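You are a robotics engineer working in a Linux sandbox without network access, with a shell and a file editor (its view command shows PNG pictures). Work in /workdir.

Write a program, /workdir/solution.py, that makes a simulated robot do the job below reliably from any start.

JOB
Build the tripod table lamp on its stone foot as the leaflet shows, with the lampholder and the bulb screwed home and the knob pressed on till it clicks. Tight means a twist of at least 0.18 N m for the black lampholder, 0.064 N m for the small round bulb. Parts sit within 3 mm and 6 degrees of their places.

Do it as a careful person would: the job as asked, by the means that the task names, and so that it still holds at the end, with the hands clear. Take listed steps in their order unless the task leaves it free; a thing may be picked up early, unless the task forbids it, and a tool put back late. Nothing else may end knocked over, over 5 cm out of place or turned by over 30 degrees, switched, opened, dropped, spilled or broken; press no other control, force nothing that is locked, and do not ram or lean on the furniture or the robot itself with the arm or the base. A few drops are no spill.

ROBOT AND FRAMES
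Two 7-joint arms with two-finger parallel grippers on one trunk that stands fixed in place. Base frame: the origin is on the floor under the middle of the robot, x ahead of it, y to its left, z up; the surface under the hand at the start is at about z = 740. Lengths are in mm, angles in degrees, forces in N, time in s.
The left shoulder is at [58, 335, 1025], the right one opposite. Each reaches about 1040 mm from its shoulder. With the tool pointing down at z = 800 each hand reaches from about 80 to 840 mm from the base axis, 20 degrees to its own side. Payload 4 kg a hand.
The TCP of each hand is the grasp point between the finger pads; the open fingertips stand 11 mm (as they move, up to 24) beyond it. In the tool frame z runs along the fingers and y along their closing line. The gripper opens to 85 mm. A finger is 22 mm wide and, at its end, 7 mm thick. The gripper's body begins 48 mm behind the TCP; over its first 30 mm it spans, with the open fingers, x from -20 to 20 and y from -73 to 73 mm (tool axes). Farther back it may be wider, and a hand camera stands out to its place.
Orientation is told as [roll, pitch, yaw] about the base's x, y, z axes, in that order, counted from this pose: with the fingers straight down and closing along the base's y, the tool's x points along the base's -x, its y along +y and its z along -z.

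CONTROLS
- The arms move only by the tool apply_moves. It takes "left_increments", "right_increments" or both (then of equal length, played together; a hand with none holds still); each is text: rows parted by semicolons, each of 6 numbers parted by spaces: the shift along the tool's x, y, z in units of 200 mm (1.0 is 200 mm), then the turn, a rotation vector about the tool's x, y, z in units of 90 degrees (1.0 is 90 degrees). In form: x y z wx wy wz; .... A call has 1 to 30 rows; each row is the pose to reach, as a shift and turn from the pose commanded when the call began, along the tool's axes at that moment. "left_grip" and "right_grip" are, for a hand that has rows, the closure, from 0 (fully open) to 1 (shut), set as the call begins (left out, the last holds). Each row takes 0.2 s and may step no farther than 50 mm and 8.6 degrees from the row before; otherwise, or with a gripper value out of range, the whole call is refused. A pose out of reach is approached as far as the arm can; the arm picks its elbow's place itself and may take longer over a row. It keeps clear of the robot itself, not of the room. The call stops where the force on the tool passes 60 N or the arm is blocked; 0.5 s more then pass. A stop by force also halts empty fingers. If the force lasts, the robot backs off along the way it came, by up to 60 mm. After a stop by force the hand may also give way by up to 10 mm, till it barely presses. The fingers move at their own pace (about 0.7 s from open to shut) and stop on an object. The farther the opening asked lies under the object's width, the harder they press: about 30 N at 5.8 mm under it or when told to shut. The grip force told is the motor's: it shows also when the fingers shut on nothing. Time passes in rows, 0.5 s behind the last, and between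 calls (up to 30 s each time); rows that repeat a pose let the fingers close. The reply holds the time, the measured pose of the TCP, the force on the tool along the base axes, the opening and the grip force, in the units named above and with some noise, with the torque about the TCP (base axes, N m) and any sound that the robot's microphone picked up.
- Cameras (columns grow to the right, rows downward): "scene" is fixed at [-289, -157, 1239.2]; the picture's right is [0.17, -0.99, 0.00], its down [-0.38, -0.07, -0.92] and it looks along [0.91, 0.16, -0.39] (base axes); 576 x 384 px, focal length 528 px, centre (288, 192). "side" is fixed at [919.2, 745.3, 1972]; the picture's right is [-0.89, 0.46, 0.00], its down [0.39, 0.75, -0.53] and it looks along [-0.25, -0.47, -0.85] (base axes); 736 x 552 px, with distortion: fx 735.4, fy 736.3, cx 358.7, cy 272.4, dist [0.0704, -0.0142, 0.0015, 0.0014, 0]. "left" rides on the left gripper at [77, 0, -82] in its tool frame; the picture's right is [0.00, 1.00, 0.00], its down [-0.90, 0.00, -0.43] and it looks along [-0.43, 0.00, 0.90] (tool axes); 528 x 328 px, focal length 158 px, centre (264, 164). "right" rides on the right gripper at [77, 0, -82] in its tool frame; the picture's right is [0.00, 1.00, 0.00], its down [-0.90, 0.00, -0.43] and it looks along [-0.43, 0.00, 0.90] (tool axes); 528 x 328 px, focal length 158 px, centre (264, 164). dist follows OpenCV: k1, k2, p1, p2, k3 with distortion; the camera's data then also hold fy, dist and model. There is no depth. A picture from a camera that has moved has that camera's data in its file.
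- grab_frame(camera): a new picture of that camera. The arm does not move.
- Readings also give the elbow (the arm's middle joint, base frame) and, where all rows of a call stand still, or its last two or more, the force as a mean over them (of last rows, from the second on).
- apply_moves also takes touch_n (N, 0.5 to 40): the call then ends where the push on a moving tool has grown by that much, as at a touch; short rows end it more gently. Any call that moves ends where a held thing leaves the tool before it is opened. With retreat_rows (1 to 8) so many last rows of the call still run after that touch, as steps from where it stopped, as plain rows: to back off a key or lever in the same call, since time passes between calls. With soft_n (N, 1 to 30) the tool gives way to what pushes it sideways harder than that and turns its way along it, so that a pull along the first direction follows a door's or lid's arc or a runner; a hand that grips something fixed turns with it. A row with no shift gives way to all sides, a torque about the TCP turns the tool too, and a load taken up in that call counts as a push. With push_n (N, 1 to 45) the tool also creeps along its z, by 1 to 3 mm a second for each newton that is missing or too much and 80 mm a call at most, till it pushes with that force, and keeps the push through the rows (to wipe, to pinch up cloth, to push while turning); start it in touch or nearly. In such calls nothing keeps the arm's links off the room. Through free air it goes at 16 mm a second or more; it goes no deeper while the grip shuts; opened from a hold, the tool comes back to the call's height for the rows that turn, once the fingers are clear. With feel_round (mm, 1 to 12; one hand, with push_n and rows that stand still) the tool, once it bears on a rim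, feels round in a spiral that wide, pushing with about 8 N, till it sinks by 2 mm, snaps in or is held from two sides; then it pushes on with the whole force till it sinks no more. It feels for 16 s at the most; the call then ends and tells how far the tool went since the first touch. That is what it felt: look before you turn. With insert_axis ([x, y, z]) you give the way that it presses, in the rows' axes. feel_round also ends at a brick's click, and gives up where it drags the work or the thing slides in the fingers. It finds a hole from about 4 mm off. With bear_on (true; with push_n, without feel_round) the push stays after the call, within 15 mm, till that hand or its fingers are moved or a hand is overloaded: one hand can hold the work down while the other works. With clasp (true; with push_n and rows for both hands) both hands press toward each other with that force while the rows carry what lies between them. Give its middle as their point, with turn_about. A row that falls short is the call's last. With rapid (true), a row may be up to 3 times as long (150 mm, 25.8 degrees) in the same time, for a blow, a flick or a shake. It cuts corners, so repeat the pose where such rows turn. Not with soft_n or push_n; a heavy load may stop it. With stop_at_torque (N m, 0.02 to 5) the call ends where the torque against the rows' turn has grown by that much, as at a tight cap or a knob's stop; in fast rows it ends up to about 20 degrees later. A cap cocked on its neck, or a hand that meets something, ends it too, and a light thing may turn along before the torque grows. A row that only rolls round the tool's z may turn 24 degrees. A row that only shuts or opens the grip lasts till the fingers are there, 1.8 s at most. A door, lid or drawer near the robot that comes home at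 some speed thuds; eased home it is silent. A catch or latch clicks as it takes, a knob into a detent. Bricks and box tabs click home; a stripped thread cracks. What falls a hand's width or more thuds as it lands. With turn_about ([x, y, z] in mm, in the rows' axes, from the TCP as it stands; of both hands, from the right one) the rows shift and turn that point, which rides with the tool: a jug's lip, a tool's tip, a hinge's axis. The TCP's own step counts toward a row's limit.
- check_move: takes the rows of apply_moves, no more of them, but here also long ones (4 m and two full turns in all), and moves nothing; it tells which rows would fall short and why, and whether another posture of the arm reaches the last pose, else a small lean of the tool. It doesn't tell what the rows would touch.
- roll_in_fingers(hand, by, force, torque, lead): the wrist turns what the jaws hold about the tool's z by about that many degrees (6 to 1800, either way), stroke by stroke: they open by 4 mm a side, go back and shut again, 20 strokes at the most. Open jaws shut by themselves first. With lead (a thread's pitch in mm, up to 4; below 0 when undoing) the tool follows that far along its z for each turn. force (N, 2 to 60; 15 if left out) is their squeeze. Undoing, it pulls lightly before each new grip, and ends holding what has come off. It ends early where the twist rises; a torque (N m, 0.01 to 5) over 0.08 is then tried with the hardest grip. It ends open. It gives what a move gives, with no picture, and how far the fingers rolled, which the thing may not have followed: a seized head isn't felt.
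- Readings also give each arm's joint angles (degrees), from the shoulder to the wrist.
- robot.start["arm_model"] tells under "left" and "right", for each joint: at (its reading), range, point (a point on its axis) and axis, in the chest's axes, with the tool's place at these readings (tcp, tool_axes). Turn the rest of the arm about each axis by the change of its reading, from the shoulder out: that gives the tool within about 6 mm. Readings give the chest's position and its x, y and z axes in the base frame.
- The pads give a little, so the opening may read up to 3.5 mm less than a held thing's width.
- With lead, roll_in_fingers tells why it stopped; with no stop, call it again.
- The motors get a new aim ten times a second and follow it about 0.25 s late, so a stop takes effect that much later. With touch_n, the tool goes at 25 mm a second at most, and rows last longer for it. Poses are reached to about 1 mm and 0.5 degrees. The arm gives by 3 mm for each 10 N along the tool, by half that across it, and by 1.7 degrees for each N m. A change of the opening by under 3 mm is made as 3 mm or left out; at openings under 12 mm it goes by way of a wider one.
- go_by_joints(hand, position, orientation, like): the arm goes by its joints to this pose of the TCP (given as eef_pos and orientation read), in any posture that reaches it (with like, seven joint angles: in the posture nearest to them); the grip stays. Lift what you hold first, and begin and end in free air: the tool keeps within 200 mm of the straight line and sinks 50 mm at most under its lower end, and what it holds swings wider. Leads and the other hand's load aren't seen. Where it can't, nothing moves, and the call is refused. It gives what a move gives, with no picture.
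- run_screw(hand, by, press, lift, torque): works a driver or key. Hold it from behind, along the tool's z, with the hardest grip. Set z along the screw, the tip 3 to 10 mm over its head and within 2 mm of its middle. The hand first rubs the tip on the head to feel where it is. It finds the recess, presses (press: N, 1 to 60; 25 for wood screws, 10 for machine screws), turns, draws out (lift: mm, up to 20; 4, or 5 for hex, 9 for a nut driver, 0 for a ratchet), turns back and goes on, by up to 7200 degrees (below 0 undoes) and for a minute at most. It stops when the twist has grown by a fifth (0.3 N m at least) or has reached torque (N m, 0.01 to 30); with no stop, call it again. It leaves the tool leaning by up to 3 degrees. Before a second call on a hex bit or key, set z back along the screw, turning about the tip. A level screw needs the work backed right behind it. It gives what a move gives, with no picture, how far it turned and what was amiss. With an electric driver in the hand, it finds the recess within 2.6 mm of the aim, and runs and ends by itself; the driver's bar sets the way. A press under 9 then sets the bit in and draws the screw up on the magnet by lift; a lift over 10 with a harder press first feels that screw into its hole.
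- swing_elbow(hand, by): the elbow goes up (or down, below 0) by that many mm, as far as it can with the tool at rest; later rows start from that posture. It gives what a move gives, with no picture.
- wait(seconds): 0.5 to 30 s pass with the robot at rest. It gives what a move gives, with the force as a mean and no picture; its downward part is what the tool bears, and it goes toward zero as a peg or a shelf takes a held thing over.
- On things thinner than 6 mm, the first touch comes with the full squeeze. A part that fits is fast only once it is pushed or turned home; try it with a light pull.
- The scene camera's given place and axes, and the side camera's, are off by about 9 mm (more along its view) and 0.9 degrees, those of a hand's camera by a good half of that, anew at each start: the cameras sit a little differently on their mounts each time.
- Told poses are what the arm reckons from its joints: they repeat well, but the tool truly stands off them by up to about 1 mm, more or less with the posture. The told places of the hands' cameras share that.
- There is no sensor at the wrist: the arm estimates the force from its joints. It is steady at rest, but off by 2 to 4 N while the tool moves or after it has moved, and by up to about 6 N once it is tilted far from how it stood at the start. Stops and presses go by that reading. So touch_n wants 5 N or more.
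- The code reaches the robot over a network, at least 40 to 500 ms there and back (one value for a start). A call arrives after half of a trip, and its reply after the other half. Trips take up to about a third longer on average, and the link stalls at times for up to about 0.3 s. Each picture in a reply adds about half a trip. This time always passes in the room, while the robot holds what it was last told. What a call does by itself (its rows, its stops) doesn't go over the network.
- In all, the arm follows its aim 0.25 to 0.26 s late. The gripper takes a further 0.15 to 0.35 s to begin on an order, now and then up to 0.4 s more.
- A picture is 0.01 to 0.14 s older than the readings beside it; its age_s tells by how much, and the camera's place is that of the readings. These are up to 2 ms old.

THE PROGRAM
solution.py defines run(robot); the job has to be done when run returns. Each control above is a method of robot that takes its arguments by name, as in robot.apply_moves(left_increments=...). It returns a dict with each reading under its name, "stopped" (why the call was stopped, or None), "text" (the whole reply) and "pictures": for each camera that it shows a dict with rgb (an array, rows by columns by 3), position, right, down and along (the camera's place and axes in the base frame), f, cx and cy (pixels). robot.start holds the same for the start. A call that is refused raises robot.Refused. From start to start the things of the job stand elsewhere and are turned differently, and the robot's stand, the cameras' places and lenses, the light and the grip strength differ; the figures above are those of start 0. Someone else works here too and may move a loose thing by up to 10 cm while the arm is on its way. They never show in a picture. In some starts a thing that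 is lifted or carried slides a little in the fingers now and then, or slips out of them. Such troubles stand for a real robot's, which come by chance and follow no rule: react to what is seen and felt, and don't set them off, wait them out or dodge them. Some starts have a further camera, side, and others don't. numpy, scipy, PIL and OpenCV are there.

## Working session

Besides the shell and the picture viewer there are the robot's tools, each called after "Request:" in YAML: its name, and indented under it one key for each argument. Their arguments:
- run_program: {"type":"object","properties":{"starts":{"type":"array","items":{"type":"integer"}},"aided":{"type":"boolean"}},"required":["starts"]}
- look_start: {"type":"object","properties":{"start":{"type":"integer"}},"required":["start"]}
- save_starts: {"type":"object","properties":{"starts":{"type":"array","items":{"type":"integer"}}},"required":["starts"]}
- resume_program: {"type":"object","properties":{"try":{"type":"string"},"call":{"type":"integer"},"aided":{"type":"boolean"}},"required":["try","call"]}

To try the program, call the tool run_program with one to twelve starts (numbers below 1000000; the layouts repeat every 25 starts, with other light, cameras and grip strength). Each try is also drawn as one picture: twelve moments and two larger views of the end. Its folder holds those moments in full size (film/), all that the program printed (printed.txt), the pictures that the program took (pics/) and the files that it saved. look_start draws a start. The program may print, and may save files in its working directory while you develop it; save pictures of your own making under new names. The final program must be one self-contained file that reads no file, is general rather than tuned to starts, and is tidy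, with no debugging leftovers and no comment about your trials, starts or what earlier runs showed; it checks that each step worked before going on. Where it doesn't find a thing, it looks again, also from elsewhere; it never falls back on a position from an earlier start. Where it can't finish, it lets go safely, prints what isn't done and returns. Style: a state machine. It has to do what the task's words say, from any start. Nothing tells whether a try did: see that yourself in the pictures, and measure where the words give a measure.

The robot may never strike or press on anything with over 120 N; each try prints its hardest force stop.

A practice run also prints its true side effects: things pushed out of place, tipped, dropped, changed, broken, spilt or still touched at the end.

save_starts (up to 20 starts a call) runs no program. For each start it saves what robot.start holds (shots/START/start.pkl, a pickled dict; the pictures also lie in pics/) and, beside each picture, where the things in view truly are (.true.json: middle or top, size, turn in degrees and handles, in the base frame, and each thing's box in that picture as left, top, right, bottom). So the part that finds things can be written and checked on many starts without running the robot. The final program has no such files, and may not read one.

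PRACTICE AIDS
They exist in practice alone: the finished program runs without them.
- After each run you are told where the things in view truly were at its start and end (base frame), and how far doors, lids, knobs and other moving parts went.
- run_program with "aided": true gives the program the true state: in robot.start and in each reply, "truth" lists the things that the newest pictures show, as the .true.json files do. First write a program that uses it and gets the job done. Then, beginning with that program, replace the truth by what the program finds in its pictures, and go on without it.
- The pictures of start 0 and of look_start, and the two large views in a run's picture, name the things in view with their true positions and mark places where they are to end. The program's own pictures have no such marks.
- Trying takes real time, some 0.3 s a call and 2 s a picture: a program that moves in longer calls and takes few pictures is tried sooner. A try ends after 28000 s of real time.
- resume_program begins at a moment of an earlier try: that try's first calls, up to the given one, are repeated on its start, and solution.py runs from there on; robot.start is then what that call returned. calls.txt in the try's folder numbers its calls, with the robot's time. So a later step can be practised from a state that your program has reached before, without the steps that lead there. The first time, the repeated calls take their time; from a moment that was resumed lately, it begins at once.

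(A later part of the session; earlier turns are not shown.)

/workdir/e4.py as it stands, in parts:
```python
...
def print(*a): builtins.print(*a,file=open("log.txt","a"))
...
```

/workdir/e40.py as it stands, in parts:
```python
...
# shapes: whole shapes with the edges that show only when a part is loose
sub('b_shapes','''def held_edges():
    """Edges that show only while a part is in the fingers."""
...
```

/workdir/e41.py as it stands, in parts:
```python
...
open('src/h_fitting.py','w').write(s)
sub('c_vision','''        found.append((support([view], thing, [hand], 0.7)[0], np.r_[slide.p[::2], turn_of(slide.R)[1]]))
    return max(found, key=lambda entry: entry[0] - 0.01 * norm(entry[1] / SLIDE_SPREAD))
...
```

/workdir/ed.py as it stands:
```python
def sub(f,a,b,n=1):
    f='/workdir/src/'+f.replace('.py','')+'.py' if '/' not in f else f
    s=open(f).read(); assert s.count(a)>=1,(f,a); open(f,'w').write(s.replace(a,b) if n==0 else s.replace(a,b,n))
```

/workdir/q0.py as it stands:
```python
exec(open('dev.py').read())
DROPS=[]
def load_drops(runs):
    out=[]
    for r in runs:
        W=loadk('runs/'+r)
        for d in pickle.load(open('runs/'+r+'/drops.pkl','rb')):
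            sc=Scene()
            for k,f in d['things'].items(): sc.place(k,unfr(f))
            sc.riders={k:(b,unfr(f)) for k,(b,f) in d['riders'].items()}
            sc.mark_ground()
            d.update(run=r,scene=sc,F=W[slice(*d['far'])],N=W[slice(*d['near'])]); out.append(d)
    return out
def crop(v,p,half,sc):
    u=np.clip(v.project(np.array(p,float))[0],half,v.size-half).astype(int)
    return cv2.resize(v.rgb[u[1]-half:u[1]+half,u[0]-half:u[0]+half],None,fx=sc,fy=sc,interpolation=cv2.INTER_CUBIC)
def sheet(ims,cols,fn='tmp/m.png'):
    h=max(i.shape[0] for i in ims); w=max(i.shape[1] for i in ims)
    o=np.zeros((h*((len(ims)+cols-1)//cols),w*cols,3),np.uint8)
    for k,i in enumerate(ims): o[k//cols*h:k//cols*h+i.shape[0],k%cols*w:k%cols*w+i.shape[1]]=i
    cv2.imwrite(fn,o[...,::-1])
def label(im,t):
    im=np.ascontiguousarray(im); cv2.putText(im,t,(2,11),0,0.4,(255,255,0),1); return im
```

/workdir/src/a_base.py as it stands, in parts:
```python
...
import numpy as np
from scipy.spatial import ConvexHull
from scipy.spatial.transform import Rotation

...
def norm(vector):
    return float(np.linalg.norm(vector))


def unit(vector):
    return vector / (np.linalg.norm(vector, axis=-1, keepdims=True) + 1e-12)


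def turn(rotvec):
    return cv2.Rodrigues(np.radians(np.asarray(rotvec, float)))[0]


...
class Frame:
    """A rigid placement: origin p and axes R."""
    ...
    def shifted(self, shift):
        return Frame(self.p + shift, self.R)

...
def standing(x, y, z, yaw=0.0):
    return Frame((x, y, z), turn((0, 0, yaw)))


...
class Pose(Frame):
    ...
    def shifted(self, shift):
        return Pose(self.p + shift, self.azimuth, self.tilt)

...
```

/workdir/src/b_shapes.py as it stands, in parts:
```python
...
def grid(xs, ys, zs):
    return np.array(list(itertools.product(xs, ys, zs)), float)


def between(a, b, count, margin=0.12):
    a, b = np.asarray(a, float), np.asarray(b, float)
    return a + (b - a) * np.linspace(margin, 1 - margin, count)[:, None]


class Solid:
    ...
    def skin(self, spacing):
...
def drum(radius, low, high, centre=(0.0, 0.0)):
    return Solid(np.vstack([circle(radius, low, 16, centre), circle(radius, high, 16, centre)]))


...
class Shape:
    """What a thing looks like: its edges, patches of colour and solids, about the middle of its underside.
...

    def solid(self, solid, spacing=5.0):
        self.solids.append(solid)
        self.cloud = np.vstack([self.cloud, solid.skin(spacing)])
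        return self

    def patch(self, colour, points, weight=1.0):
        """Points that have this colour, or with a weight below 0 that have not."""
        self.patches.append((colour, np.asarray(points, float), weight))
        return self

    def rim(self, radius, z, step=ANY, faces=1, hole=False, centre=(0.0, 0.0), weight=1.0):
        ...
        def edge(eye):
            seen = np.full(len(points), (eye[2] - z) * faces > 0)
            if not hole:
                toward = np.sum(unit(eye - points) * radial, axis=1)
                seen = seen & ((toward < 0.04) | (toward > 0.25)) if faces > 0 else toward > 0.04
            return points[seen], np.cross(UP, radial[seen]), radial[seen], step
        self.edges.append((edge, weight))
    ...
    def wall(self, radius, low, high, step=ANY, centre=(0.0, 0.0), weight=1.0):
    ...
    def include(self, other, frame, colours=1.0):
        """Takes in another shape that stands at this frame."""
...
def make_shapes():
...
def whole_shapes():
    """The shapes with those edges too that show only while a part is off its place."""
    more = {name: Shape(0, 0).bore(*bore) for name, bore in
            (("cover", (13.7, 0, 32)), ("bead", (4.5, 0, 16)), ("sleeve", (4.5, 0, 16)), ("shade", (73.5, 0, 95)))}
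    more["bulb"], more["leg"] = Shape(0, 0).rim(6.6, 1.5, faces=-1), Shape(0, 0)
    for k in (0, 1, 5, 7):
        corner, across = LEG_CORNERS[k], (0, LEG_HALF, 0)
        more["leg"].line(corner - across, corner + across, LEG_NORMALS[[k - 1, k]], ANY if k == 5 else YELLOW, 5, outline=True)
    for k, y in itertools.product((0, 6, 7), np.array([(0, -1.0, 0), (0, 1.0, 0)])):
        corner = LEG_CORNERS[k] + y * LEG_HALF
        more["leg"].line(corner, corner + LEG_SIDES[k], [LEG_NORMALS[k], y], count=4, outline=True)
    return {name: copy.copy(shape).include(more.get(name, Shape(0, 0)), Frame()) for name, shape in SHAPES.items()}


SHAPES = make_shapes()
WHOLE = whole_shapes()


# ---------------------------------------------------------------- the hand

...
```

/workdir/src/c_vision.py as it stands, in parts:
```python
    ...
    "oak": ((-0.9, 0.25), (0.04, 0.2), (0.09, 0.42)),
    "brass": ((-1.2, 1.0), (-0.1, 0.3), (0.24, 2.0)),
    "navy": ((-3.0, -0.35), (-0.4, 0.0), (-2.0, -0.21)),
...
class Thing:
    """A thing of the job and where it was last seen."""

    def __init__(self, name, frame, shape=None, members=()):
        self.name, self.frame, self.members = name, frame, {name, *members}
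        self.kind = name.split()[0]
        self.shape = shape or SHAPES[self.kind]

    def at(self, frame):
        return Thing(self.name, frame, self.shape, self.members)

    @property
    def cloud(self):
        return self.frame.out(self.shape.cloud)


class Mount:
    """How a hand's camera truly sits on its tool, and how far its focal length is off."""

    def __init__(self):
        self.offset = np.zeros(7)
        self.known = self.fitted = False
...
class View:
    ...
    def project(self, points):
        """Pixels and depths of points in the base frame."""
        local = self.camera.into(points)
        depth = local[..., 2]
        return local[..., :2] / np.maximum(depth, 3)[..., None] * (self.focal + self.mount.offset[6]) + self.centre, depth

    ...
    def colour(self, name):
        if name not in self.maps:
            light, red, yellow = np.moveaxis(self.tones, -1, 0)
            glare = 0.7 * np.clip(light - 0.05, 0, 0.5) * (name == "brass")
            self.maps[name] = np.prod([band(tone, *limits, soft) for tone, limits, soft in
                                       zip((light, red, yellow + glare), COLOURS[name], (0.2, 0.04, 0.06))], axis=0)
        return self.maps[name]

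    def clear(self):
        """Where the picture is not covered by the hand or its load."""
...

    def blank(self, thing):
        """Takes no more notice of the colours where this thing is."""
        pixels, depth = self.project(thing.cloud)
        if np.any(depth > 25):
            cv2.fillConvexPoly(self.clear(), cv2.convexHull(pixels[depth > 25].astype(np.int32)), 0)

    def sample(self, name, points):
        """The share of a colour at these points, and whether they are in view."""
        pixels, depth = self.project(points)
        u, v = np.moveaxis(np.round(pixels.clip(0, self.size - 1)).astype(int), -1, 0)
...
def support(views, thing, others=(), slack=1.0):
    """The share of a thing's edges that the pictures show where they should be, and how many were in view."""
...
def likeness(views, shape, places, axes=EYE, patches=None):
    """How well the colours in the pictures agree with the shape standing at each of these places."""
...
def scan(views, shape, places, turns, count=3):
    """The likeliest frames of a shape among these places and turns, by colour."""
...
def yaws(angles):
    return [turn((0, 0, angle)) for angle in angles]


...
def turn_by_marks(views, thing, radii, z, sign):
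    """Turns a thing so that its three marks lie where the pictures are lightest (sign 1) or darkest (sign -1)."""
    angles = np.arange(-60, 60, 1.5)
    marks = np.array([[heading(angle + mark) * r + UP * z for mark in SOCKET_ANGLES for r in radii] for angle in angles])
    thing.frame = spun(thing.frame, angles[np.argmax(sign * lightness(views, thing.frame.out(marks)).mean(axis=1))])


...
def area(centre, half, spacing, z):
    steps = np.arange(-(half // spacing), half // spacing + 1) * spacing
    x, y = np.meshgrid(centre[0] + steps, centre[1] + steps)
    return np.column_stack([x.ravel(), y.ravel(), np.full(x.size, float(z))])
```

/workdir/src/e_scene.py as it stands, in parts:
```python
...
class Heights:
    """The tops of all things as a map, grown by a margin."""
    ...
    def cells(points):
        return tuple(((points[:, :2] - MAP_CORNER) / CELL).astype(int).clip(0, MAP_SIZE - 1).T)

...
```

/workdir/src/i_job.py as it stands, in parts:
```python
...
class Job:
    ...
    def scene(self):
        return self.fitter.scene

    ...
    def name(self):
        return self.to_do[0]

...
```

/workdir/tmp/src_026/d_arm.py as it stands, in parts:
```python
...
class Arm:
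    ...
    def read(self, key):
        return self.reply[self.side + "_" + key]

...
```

View /workdir/tmp/m.png

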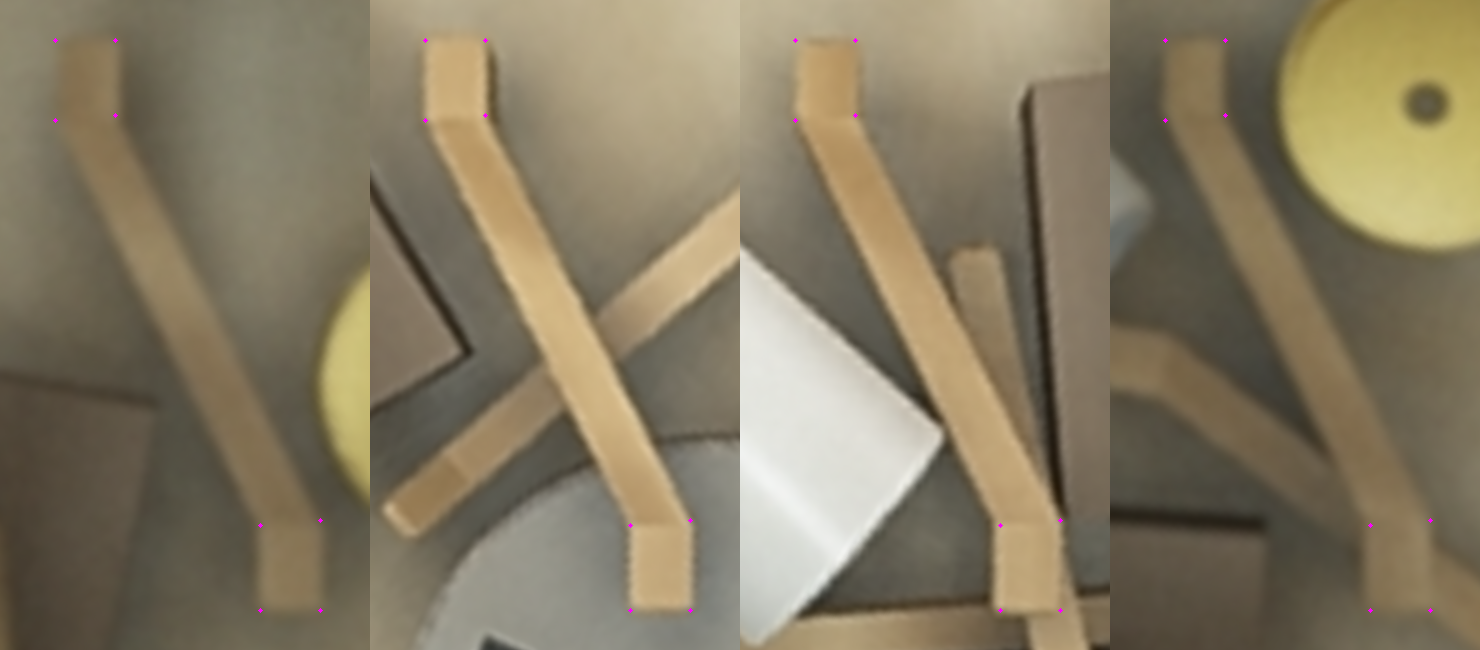

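```bash
cd /workdir; cp -r src tmp/src_029; cat ed.py; python3 - <<'E'
from ed import sub
sub('b_shapes','''            seen = np.full(len(points), (eye[2] - z) * faces > 0)
            if not hole:
                toward = np.sum(unit(eye - points) * radial, axis=1)
                seen = seen & ((toward < 0.04) | (toward > 0.25)) if faces > 0 else toward > 0.04
''','''            facing, toward = (eye[2] - z) * faces > 0, np.sum(unit(eye - points) * radial, axis=1)
            seen = np.full(len(points), facing) if hole else (toward < 0.04) | (toward > 0.25) if facing else toward > 0.04
''')
sub('b_shapes','''    def solid(self, solid, spacing=5.0):''','''    @property
    def middle(self):
        return (self.cloud.min(axis=0) + self.cloud.max(axis=0)) / 2

    @property
    def flip(self):
        """The turn that swaps its ends."""
        return Frame(self.middle * (2, 0, 2), turn((0, 180, 0)))

    def solid(self, solid, spacing=5.0):''')
sub('b_shapes','''    more["bulb"], more["leg"] = Shape(0, 0).rim(6.6, 1.5, faces=-1), Shape(0, 0)
''','''    more["bulb"], more["leg"] = Shape(0, 0).rim(6.6, 1.5, faces=-1).wall(6.8, 1, 16), Shape(0, 0)
''')
sub('b_shapes','''SHAPES = make_shapes()
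WHOLE = whole_shapes()
''','''def lying_shape(kind, colour, rotvec):
    """How a part looks that has toppled by this turn, about the point of the table under its middle; and its frame in that."""
    whole = WHOLE[kind]
    frame = Frame(-turn(rotvec) @ whole.middle, turn(rotvec))
    frame = frame.shifted(-UP * frame.out(whole.cloud)[:, 2].min())
    cloud = frame.out(whole.cloud)
    shape = Shape(whole.radius, cloud[:, 2].max()).include(whole, frame, 0)
    solid = max(shape.solids, key=lambda solid: solid.extent)
    core = solid.middle + (solid.corners - solid.middle) * (0.85 if kind == "leg" else 0.5)
    around = grid(np.arange(-75, 76, 3), np.arange(-75, 76, 3), [shape.height / 2])
    around = around[np.abs(cKDTree(cloud[:, :2]).query(around[:, :2])[0] - 8) < 1.5]
    if kind == "leg":
        core = frame.out(between((0, 0, 18), (-41, 0, 98), 10, 0))
    return shape.patch(colour, core).patch(colour, around[::len(around) // 17], -0.7), frame


SHAPES = make_shapes()
WHOLE = whole_shapes()
# The ways in which each part can come to rest on a level top, upright first.
RESTS = {kind: [(WHOLE[kind], Frame()), lying_shape(kind, colour, (0, 90, 0))] for kind, colour in (
    ("knob", "black"), ("collar", "brass"), ("bead", "walnut"), ("sleeve", "brass"), ("cup", "brass"),
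    ("holder", "black"), ("cover", "cream"), ("tube", "opal"))}
RESTS["shade"] = [(WHOLE["shade"], Frame())]
RESTS["bulb"] = [lying_shape("bulb", "opal", (0, 74, 0))]
RESTS["leg"] = [lying_shape("leg", "oak", rotvec) for rotvec in ((90, 0, 0), (-90, 0, 0), (0, -67, 0))]
''')
sub('a_base','from scipy.spatial import ConvexHull\n','from scipy.spatial import ConvexHull, cKDTree\n')
sub('c_vision','''    def blank(self, thing):
        """Takes no more notice of the colours where this thing is."""
        pixels, depth = self.project(thing.cloud)
        if np.any(depth > 25):
            cv2.fillConvexPoly(self.clear(), cv2.convexHull(pixels[depth > 25].astype(np.int32)), 0)
''','''    def blank(self, thing):
        """Takes no more notice of the colours where this thing is, but for a top that a part could lie on."""
        for solid in thing.shape.solids[thing.name in ("foot", *TRAYS):]:
            pixels, depth = self.project(thing.frame.out(solid.skin(25)))
            if np.any(depth > 25):
                hull = cv2.convexHull(np.round(pixels[depth > 25]).astype(np.int32))
                cv2.fillConvexPoly(self.clear(), hull, 0)
                cv2.polylines(self.clear(), [hull], True, 0, 2)
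''')
E
cat > q3.py <<'E'
exec(open('q0.py').read())
D=load_drops(['029_start135','029_start141','029_start145','029_start138'])
def sightings(scene,name,views,centre,half,spacing):
    kind=name.split()[0]; others=scene.standing([name])
    for v in views:
        for o in others: v.blank(o)
    places=area(centre,half,spacing,TABLE_Z)
    H=Heights(scene.cloud([name,'leaflet']),margin=5)
    tops=np.column_stack([places[:,:2],H.tops[H.cells(places)]-5])
    places=np.vstack([places,tops[tops[:,2]>TABLE_Z+2]])
    found=[]
    for shape,inner in RESTS[kind]:
        step=10 if kind=='leg' else 30
        for f in scan(views,shape,places,yaws(range(0,360,step) if inner.lean else [0]),4):
            t=Thing(name,f,shape)
            if name in MARKS:
                fit(views,{t:ON_TABLE},(4,3),others); turn_by_marks(views,t,*MARKS[name])
            fit(views,{t:(30,30,0,0,0,30)},(4,3,2),others)
            c=likeness(views,shape,t.frame.p[None],t.frame.R)[0]; s,n=support(views,t,others,1.0)
            found.append((c+s*n/(n+8),c,s,n,t.frame*inner))
    return sorted(found,key=lambda e:-e[0])
if __name__=='__main__':
  sel=eval(sys.argv[1]) if len(sys.argv)>1 else range(35)
  for i,d in enumerate(D):
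    if i not in sel or not d['N']: continue
    sc=d['scene']; t0=time.time()
    # earlier drops of this run are not in the scene: blank them
    prev=[e for e in D[:i] if e['run']==d['run'] and e['p'] is not None]
    for e in prev:
        for v in d['F']:
            r=max(e['true']['size'])/2+2
            if 'leg' not in e['name'] and e['name']!='tube': v.blank(Thing('x',Frame(e['p']),Shape(0,0).solid(drum(min(r,e['true']['size'][0]/2+6),-8,8))))
    F=sightings(sc,d['name'],d['F'],d['at'],250,4 if d['name'] in('sleeve','cover','tube') or 'leg' in d['name'] else 5)
    mid=WHOLE[d['name'].split()[0]].middle
    print(i,d['name'],d['true']['tilt'],'%.0fs'%(time.time()-t0),' | '.join('%s%.2f(%.2f %.2f %d) L%d d%d'%('*' if norm(f.out(mid)-d['p'])<25 else '',q,c,s,n,f.lean,norm(f.out(mid)-d['p'])) for q,c,s,n,f in F[:4]))
E
python3 q3.py
```

```text
def sub(f,a,b,n=1):
    f='/workdir/src/'+f.replace('.py','')+'.py' if '/' not in f else f
    s=open(f).read(); assert s.count(a)>=1,(f,a); open(f,'w').write(s.replace(a,b) if n==0 else s.replace(a,b,n))
0 knob 0 1s *1.73(0.86 1.00 51) L0 d1 | *1.41(0.86 0.61 68) L90 d2 | 1.08(0.68 0.48 40) L90 d275 | 1.05(0.59 0.52 58) L0 d218
1 collar 0 1s *1.71(0.77 1.00 132) L0 d1 | *1.71(0.77 1.00 132) L0 d1 | *1.31(0.80 0.54 140) L90 d14 | *1.27(0.81 0.49 139) L90 d14
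2 bead 90 1s *1.71(0.92 0.87 82) L90 d0 | *1.71(0.92 0.87 82) L90 d0 | *1.71(0.92 0.87 82) L90 d0 | *1.15(0.66 0.54 72) L90 d4
3 sleeve 0 1s *1.69(0.96 0.79 105) L90 d1 | *1.67(0.93 0.83 69) L90 d1 | *1.63(0.87 0.81 124) L0 d1 | 0.61(0.38 0.33 19) L90 d214
4 cup 26 1s *1.73(0.92 0.84 183) L0 d13 | *1.62(0.92 0.73 182) L0 d12 | 1.32(0.77 0.57 204) L90 d38 | *1.12(0.62 0.52 183) L0 d15
5 holder 90 1s *1.78(0.93 0.92 110) L90 d21 | *1.78(0.92 0.93 110) L90 d0 | *1.78(0.91 0.93 110) L90 d0 | *1.77(0.92 0.92 110) L90 d0
6 cover 90 1s *1.45(0.74 0.74 219) L90 d1 | 0.89(0.68 0.24 83) L90 d309 | 0.87(0.62 0.27 112) L0 d122 | 0.83(0.75 0.10 26) L90 d316
7 bulb 73 1s *1.36(0.87 0.53 102) L74 d20 | *1.33(0.87 0.49 102) L74 d21 | 1.29(0.85 0.47 105) L74 d25 | 1.18(0.76 0.47 78) L74 d144
9 knob 0 1s 0.81(0.37 0.50 55) L0 d141 | 0.74(0.40 0.38 77) L90 d127 | 0.68(0.29 0.46 41) L0 d151 | 0.63(0.17 0.51 78) L90 d137
10 leg 1 90 7s 1.01(0.71 0.34 49) L90 d60 | 0.96(0.79 0.18 72) L90 d55 | 0.92(0.87 0.06 70) L67 d96 | 0.90(0.81 0.10 70) L67 d100
11 collar 90 1s *1.62(0.96 0.70 168) L90 d1 | *1.09(0.48 0.64 164) L90 d15 | 1.07(0.47 0.63 165) L90 d29 | *0.72(0.31 0.43 135) L0 d16
12 bead 90 1s *1.83(0.95 1.00 60) L90 d1 | *1.82(0.94 1.00 60) L90 d1 | *1.78(0.96 0.88 95) L90 d1 | *1.70(0.89 0.91 66) L90 d1
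13 sleeve 0 1s *1.80(0.94 0.94 88) L90 d1 | *1.80(0.94 0.94 88) L90 d18 | *1.67(0.86 0.90 72) L0 d0 | 1.48(0.80 0.76 66) L90 d274
14 holder 0 1s *1.72(0.86 0.97 60) L0 d1 | *1.72(0.86 0.97 60) L0 d1 | *1.72(0.86 0.97 60) L0 d1 | *1.19(0.66 0.57 96) L90 d7
15 cover 0 1s 0.82(0.61 0.22 104) L0 d259 | 0.78(0.62 0.16 150) L90 d263 | 0.77(0.54 0.25 146) L90 d219 | 0.77(0.51 0.28 106) L90 d215
16 bulb 79 1s 1.41(0.82 0.64 102) L74 d25 | *1.41(0.86 0.59 102) L74 d21 | 0.95(0.64 0.35 69) L74 d145 | 0.86(0.62 0.27 57) L74 d159
17 tube 90 1s *1.16(0.95 0.22 198) L90 d17 | 1.12(0.79 0.34 239) L90 d129 | 1.09(0.83 0.27 234) L90 d139 | 0.92(0.64 0.29 218) L90 d149
18 leg 2 83 6s 1.26(0.78 0.51 116) L90 d87 | 1.20(0.81 0.44 82) L90 d87 | 1.06(0.55 0.56 88) L67 d89 | 1.05(0.60 0.50 67) L90 d92
19 shade 16 1s *1.29(0.71 0.58 672) L0 d23 | 0.48(0.30 0.19 465) L0 d132 | 0.40(0.21 0.19 414) L0 d213 | 0.34(0.17 0.16 509) L0 d132
20 knob 0 1s *1.63(0.92 0.82 51) L0 d1 | *1.62(0.92 0.80 51) L0 d15 | *1.58(0.93 0.71 84) L90 d18 | *1.58(0.93 0.71 84) L90 d2
21 leg 1 127 7s *1.84(0.96 0.92 177) L67 d19 | *1.76(0.96 0.84 172) L67 d15 | *1.74(0.96 0.83 112) L90 d19 | *1.73(0.96 0.80 177) L67 d14
22 collar 0 1s *1.78(0.85 0.99 133) L0 d22 | *1.78(0.85 0.99 133) L0 d22 | *1.77(0.83 0.99 134) L0 d0 | *1.42(0.80 0.65 170) L90 d16
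23 bead 90 1s *1.86(0.94 1.00 89) L90 d1 | *1.86(0.94 1.00 89) L90 d1 | *1.84(0.95 1.00 60) L90 d1 | *1.04(0.53 0.55 90) L90 d9
24 sleeve 90 1s 1.15(0.76 0.44 65) L90 d149 | *1.08(0.52 0.62 72) L0 d2 | 1.00(0.52 0.56 44) L90 d285 | 0.83(0.18 0.73 62) L90 d274
25 cup 0 1s *1.85(0.96 0.93 182) L0 d0 | *1.85(0.96 0.93 182) L0 d0 | *1.85(0.96 0.92 182) L0 d0 | *1.51(0.96 0.57 183) L0 d4
26 holder 90 1s *1.79(0.88 0.96 129) L90 d1 | *1.75(0.87 0.93 129) L90 d23 | *1.33(0.71 0.68 86) L0 d20 | *1.30(0.77 0.58 76) L0 d7
27 cover 90 1s 1.07(0.62 0.47 118) L90 d169 | 1.03(0.53 0.54 86) L90 d163 | 1.02(0.58 0.48 92) L90 d171 | 1.00(0.58 0.45 115) L90 d179
28 bulb 73 1s *1.74(0.90 0.90 99) L74 d0 | *1.48(0.91 0.62 102) L74 d19 | 1.46(0.88 0.63 102) L74 d26 | *1.43(0.90 0.57 99) L74 d23
29 leg 3 113 7s *1.63(0.94 0.75 96) L90 d11 | *1.59(0.95 0.70 84) L67 d12 | 1.42(0.92 0.52 166) L90 d130 | *1.40(0.92 0.52 129) L90 d7
30 tube 90 1s 1.31(0.89 0.44 192) L90 d156 | 1.28(0.86 0.44 185) L90 d155 | *0.95(0.55 0.42 199) L90 d23 | 0.93(0.75 0.19 203) L90 d30
31 leg 2 105 7s *1.85(0.93 0.98 112) L90 d14 | 1.77(0.96 0.87 114) L67 d53 | 1.71(0.92 0.86 84) L90 d51 | *1.62(0.91 0.75 129) L67 d11
32 shade 15 1s *1.37(0.71 0.67 661) L0 d22 | 0.51(0.22 0.30 587) L0 d119 | 0.49(0.23 0.26 473) L0 d229 | 0.43(0.16 0.27 531) L0 d142
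33 knob 0 1s *1.66(0.90 0.89 51) L0 d0 | *1.64(0.90 0.87 51) L0 d0 | *1.59(0.88 0.83 51) L0 d22 | *1.59(0.88 0.83 51) L0 d22
34 leg 1 67 7s *1.77(0.88 0.93 171) L67 d2 | *1.60(0.83 0.80 157) L90 d4 | *1.55(0.81 0.79 141) L67 d18 | *1.55(0.85 0.74 144) L90 d4
```

```bash
cd /workdir; cat > q4.py <<'E'
exec(open('q0.py').read())
D=load_drops(['029_start135','029_start141','029_start145','029_start138'])
ims=[]
for i in (6,15,27,10,18,24,17):
    d=D[i]; v=d['F'][1]; u=np.clip(v.project(d['p'])[0],60,v.size-60).astype(int); s=np.s_[u[1]-60:u[1]+60,u[0]-60:u[0]+60]
    t=v.tones; c=v.project(d['p'])[0].astype(int); print(i,d['name'],t[c[1]-1:c[1]+2,c[0]-1:c[0]+2].mean((0,1)),np.median(t[c[1]-15:c[1]+15,c[0]-15:c[0]+15].reshape(-1,3),axis=0))
    g=lambda a:np.dstack([np.clip(a,0,255)]*3).astype(np.uint8)
    ims.append([label(cv2.resize(x[s],None,fx=1.5,fy=1.5),str(i)) for x in (v.rgb,g(128+200*t[...,0]),g(128+900*t[...,1]),g(128+500*t[...,2]))])
sheet([r[k] for k in range(4) for r in ims],7)
E
python3 q4.py
```

```text
6 cover [ 0.1  -0.04 -0.06] [-0.34 -0.02 -0.04]
15 cover [-0.98 -0.11 -0.2 ] [-0.35 -0.05 -0.12]
27 cover [ 0.02 -0.01 -0.01] [-0.26 -0.    0.01]
10 leg 1 [-0.02  0.07  0.09] [-0.09 -0.   -0.01]
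18 leg 2 [-0.01  0.06  0.09] [-0.13  0.02  0.06]
24 sleeve [-0.13  0.03  0.15] [-0.   -0.01 -0.03]
17 tube [ 0.33 -0.09 -0.22] [ 0.22 -0.08 -0.21]
```

View /workdir/tmp/m.png

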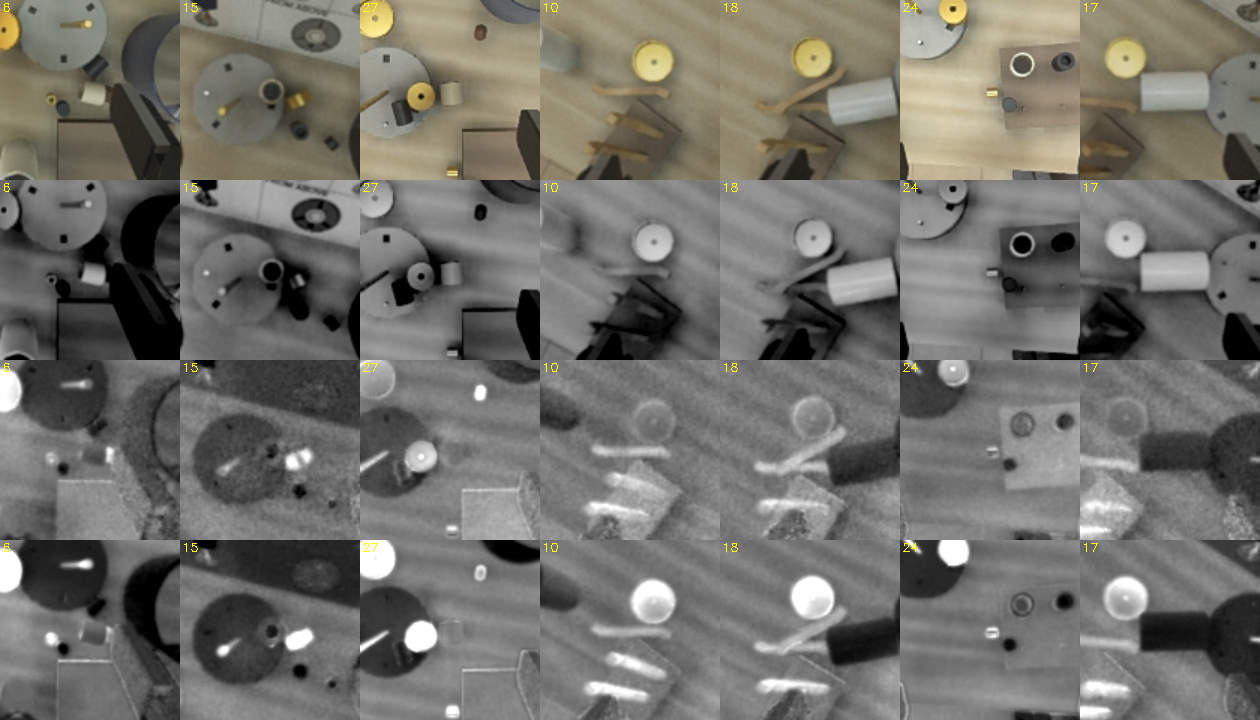

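```bash
cd /workdir; python3 - <<'E'
import re
s=open('src/b_shapes.py').read()
a=s.index('def lying_shape'); b=s.index('# ---------------------------------------------------------------- the hand')
s=s[:a]+'''def resting(kind, colour, rotvec):
    """How a part looks that rests in this turn, about the point of the table under its middle; and its own frame in that."""
    whole = WHOLE[kind]
    frame = Frame(-turn(rotvec) @ whole.middle, turn(rotvec))
    frame = frame.shifted(-UP * frame.out(whole.cloud)[:, 2].min())
    cloud = frame.out(whole.cloud)
    shape = Shape(whole.radius, cloud[:, 2].max()).include(whole, frame, 0)
    if kind == "leg":
        core = frame.out(between((0, 0, 18), (-41, 0, 98), 10, 0))
    elif any(rotvec):
        core = shape.solids[-1].middle + (shape.solids[-1].corners - shape.solids[-1].middle) / 2
    else:
        core = next(points for _, points, weight in whole.patches if weight > 0)
    around = grid(np.arange(-90, 91, 3), np.arange(-90, 91, 3), [shape.height / 2])
    around = around[np.abs(cKDTree(cloud[:, :2]).query(around[:, :2])[0] - 9) < 1.5]
    around, outline = around[::len(around) // 17], shape.outline(UP * 900)[0]
    shape.patch(colour, core).patch("edge", outline[::len(outline) // 24 + 1])
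    return shape.patch(colour, around, -0.6).patch("edge", around, -0.3), frame


SHAPES = make_shapes()
WHOLE = whole_shapes()
STANDING, LYING = (0, 0, 0), (0, 90, 0)
# The ways in which each part can come to rest on a level top.
RESTS = {kind: [resting(kind, colour, rotvec) for rotvec in turns] for kind, colour, *turns in (
    ("knob", "black", STANDING, LYING), ("collar", "brass", STANDING, LYING), ("bead", "walnut", STANDING, LYING),
    ("sleeve", "brass", STANDING, LYING), ("cup", "brass", STANDING, LYING), ("holder", "black", STANDING, LYING),
    ("cover", "cream", STANDING, LYING), ("tube", "opal", STANDING, LYING), ("shade", "white", STANDING),
    ("bulb", "opal", (0, 74, 0)), ("leg", "tan", (90, 0, 0), (-90, 0, 0), (0, -67, 0)))}


'''+s[b:]
open('src/b_shapes.py','w').write(s)
from ed import sub
sub('c_vision','''    "brass": ((-1.2''','''    "tan": ((-0.6, 0.4), (0.035, 0.2), (0.02, 0.42)),
    "brass": ((-1.2''')
sub('c_vision','''        if name not in self.maps:
            light, red''','''        """How much of this colour there is at each pixel; an edge counts as a colour too."""
        if name == "edge" and name not in self.maps:
            steps = np.sqrt(sum(np.sum(slope ** 2, axis=2) for slope in np.gradient(self.image, axis=(0, 1))))
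            self.maps[name] = cv2.GaussianBlur(np.clip((steps - 4) / 8, 0, 1), (0, 0), 0.8)
        if name not in self.maps:
            light, red''')
E
sed -i 's/found.append((c+s/found.append((1.5*c+s/' q3.py; python3 q3.py | cut -c1-150
```

```text
0 knob 0 1s *2.06(0.79 1.00 51) L0 d1 | *1.71(0.74 0.66 84) L90 d3 | 1.39(0.62 0.52 58) L0 d218 | 1.33(0.58 0.51 60) L90 d206
1 collar 0 1s *2.28(0.89 1.00 132) L0 d1 | *2.28(0.89 1.00 132) L0 d1 | *2.28(0.89 1.00 132) L0 d1 | *1.71(0.72 0.66 177) L90 d16
2 bead 90 1s *2.19(0.87 1.00 60) L90 d0 | *2.17(0.86 1.00 60) L90 d0 | *1.54(0.69 0.57 72) L90 d3 | *1.29(0.55 0.50 148) L0 d5
3 sleeve 0 1s *2.05(0.90 0.81 48) L90 d2 | *2.04(0.88 0.81 67) L90 d1 | *2.02(0.84 0.81 124) L0 d1 | 1.01(0.67 0.00 0) L0 d209
4 cup 26 1s *2.13(0.89 0.84 183) L0 d13 | *1.53(0.65 0.58 205) L90 d21 | 1.52(0.65 0.57 204) L90 d38 | *1.42(0.65 0.46 247) L90 d19
5 holder 90 1s *2.18(0.88 0.93 110) L90 d0 | *2.18(0.88 0.92 110) L90 d0 | *2.17(0.88 0.92 110) L90 d0 | *2.15(0.87 0.92 110) L90 d21
6 cover 90 1s *1.88(0.77 0.75 219) L90 d1 | *1.60(0.73 0.52 215) L90 d4 | *1.45(0.69 0.42 248) L0 d0 | 1.17(0.56 0.38 46) L90 d304
7 bulb 73 1s *1.94(0.77 0.84 103) L74 d1 | *1.84(0.81 0.67 102) L74 d15 | *1.73(0.75 0.65 102) L74 d18 | *1.61(0.67 0.64 105) L74 d9
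9 knob 0 1s 1.24(0.53 0.50 55) L0 d141 | 1.14(0.46 0.67 17) L90 d158 | 1.10(0.52 0.37 44) L90 d152 | 1.03(0.43 0.46 41) L0 d151
10 leg 1 90 5s *2.03(0.77 0.91 171) L90 d2 | *2.02(0.76 0.93 159) L90 d3 | *1.82(0.74 0.74 174) L67 d4 | *1.66(0.71 0.63 147) L90 d7
11 collar 90 1s *1.96(0.86 0.70 168) L90 d1 | 1.56(0.60 0.71 138) L90 d29 | *1.47(0.57 0.65 164) L90 d15 | *1.46(0.56 0.64 164) L90 d15
12 bead 90 1s *2.27(0.93 1.00 60) L90 d1 | *2.22(0.93 0.88 95) L90 d1 | *2.22(0.93 0.88 95) L90 d1 | 1.36(0.44 0.79 63) L90 d228
13 sleeve 0 1s *2.19(0.88 0.94 88) L90 d18 | *2.17(0.87 0.94 88) L90 d1 | *2.06(0.83 0.90 72) L0 d0 | *1.89(0.82 0.74 72) L0 d18
14 holder 0 1s *2.10(0.83 0.97 60) L0 d1 | *2.10(0.82 0.97 60) L0 d1 | *1.41(0.58 0.59 96) L90 d7 | *1.32(0.56 0.53 96) L90 d8
15 cover 0 1s *1.90(0.66 0.95 203) L0 d0 | *1.72(0.62 0.82 203) L0 d22 | 1.25(0.60 0.39 83) L0 d233 | 1.00(0.48 0.31 102) L90 d224
16 bulb 79 1s *2.03(0.80 0.89 105) L74 d6 | *1.95(0.82 0.77 102) L74 d13 | *1.68(0.69 0.70 105) L74 d12 | 1.33(0.62 0.43 83) L74 d172
17 tube 90 1s *2.24(0.84 1.00 258) L90 d0 | *2.12(0.82 0.92 360) L90 d0 | *1.63(0.70 0.60 218) L90 d7 | 1.12(0.52 0.36 238) L90 d129
18 leg 2 83 5s *1.95(0.72 0.92 135) L90 d8 | *1.90(0.72 0.86 162) L90 d7 | *1.82(0.72 0.78 153) L67 d6 | *1.81(0.71 0.77 153) L67 d5
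19 shade 16 0s *1.68(0.73 0.58 672) L0 d23 | 0.85(0.44 0.19 465) L0 d132 | 0.74(0.34 0.23 672) L0 d37 | 0.66(0.35 0.15 551) L0 d123
20 knob 0 1s *1.91(0.80 0.82 51) L0 d1 | *1.90(0.80 0.80 51) L0 d15 | *1.83(0.78 0.78 45) L0 d18 | *1.78(0.78 0.67 76) L90 d3
21 leg 1 127 5s *2.14(0.84 0.93 177) L67 d19 | *2.13(0.86 0.87 178) L67 d15 | *2.13(0.87 0.86 177) L67 d14 | *2.06(0.83 0.87 116) L90 d20
22 collar 0 1s *2.24(0.87 0.99 134) L0 d0 | *2.24(0.87 0.99 134) L0 d0 | *2.20(0.84 0.99 133) L0 d22 | *2.20(0.84 0.99 133) L0 d22
23 bead 90 1s *2.26(0.90 1.00 89) L90 d1 | *2.23(0.90 1.00 60) L90 d1 | *1.36(0.55 0.56 161) L0 d6 | *1.33(0.56 0.51 161) L0 d4
24 sleeve 90 1s *1.80(0.76 0.75 64) L90 d1 | 1.61(0.78 0.49 69) L90 d149 | 1.60(0.74 0.54 69) L90 d148 | *1.52(0.64 0.62 72) L0 d2
25 cup 0 1s *2.21(0.88 0.93 182) L0 d0 | *2.21(0.88 0.93 182) L0 d0 | 1.43(0.64 0.49 254) L90 d30 | 1.40(0.61 0.50 256) L90 d30
26 holder 90 1s *2.16(0.83 0.97 129) L90 d1 | *2.11(0.82 0.93 129) L90 d23 | 1.80(0.74 0.73 128) L90 d25 | *1.72(0.73 0.68 86) L0 d20
27 cover 90 1s *1.85(0.70 0.84 150) L90 d1 | *1.79(0.69 0.79 150) L90 d1 | *1.74(0.68 0.74 207) L90 d1 | *1.40(0.62 0.49 195) L0 d2
28 bulb 73 1s *2.02(0.79 0.90 99) L74 d0 | 1.92(0.81 0.76 108) L74 d25 | *1.91(0.79 0.77 99) L74 d20 | *1.71(0.74 0.65 102) L74 d14
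29 leg 3 113 5s *1.98(0.78 0.84 180) L67 d0 | *1.92(0.82 0.75 96) L90 d11 | *1.88(0.74 0.81 180) L67 d3 | *1.88(0.81 0.72 96) L90 d13
30 tube 90 1s *2.07(0.81 0.87 387) L90 d0 | *1.57(0.71 0.52 387) L90 d16 | 1.50(0.67 0.51 166) L90 d119 | 1.29(0.62 0.37 191) L90 d155
31 leg 2 105 5s *2.18(0.84 0.99 112) L90 d14 | *2.17(0.83 0.98 112) L90 d14 | 2.01(0.80 0.86 114) L67 d53 | 1.95(0.77 0.86 84) L90 d51
32 shade 15 1s *1.65(0.67 0.66 661) L0 d22 | 1.01(0.47 0.30 533) L0 d141 | 0.90(0.45 0.23 449) L0 d237 | 0.63(0.29 0.19 620) L0 d113
33 knob 0 1s *2.01(0.83 0.89 51) L0 d0 | *1.94(0.82 0.83 51) L0 d22 | *1.76(0.77 0.69 60) L90 d2 | *1.72(0.75 0.67 60) L90 d19
34 leg 1 67 5s *2.02(0.75 0.93 171) L67 d2 | *2.02(0.75 0.93 171) L67 d2 | *2.00(0.75 0.91 171) L67 d2 | *1.82(0.73 0.76 164) L90 d4
```

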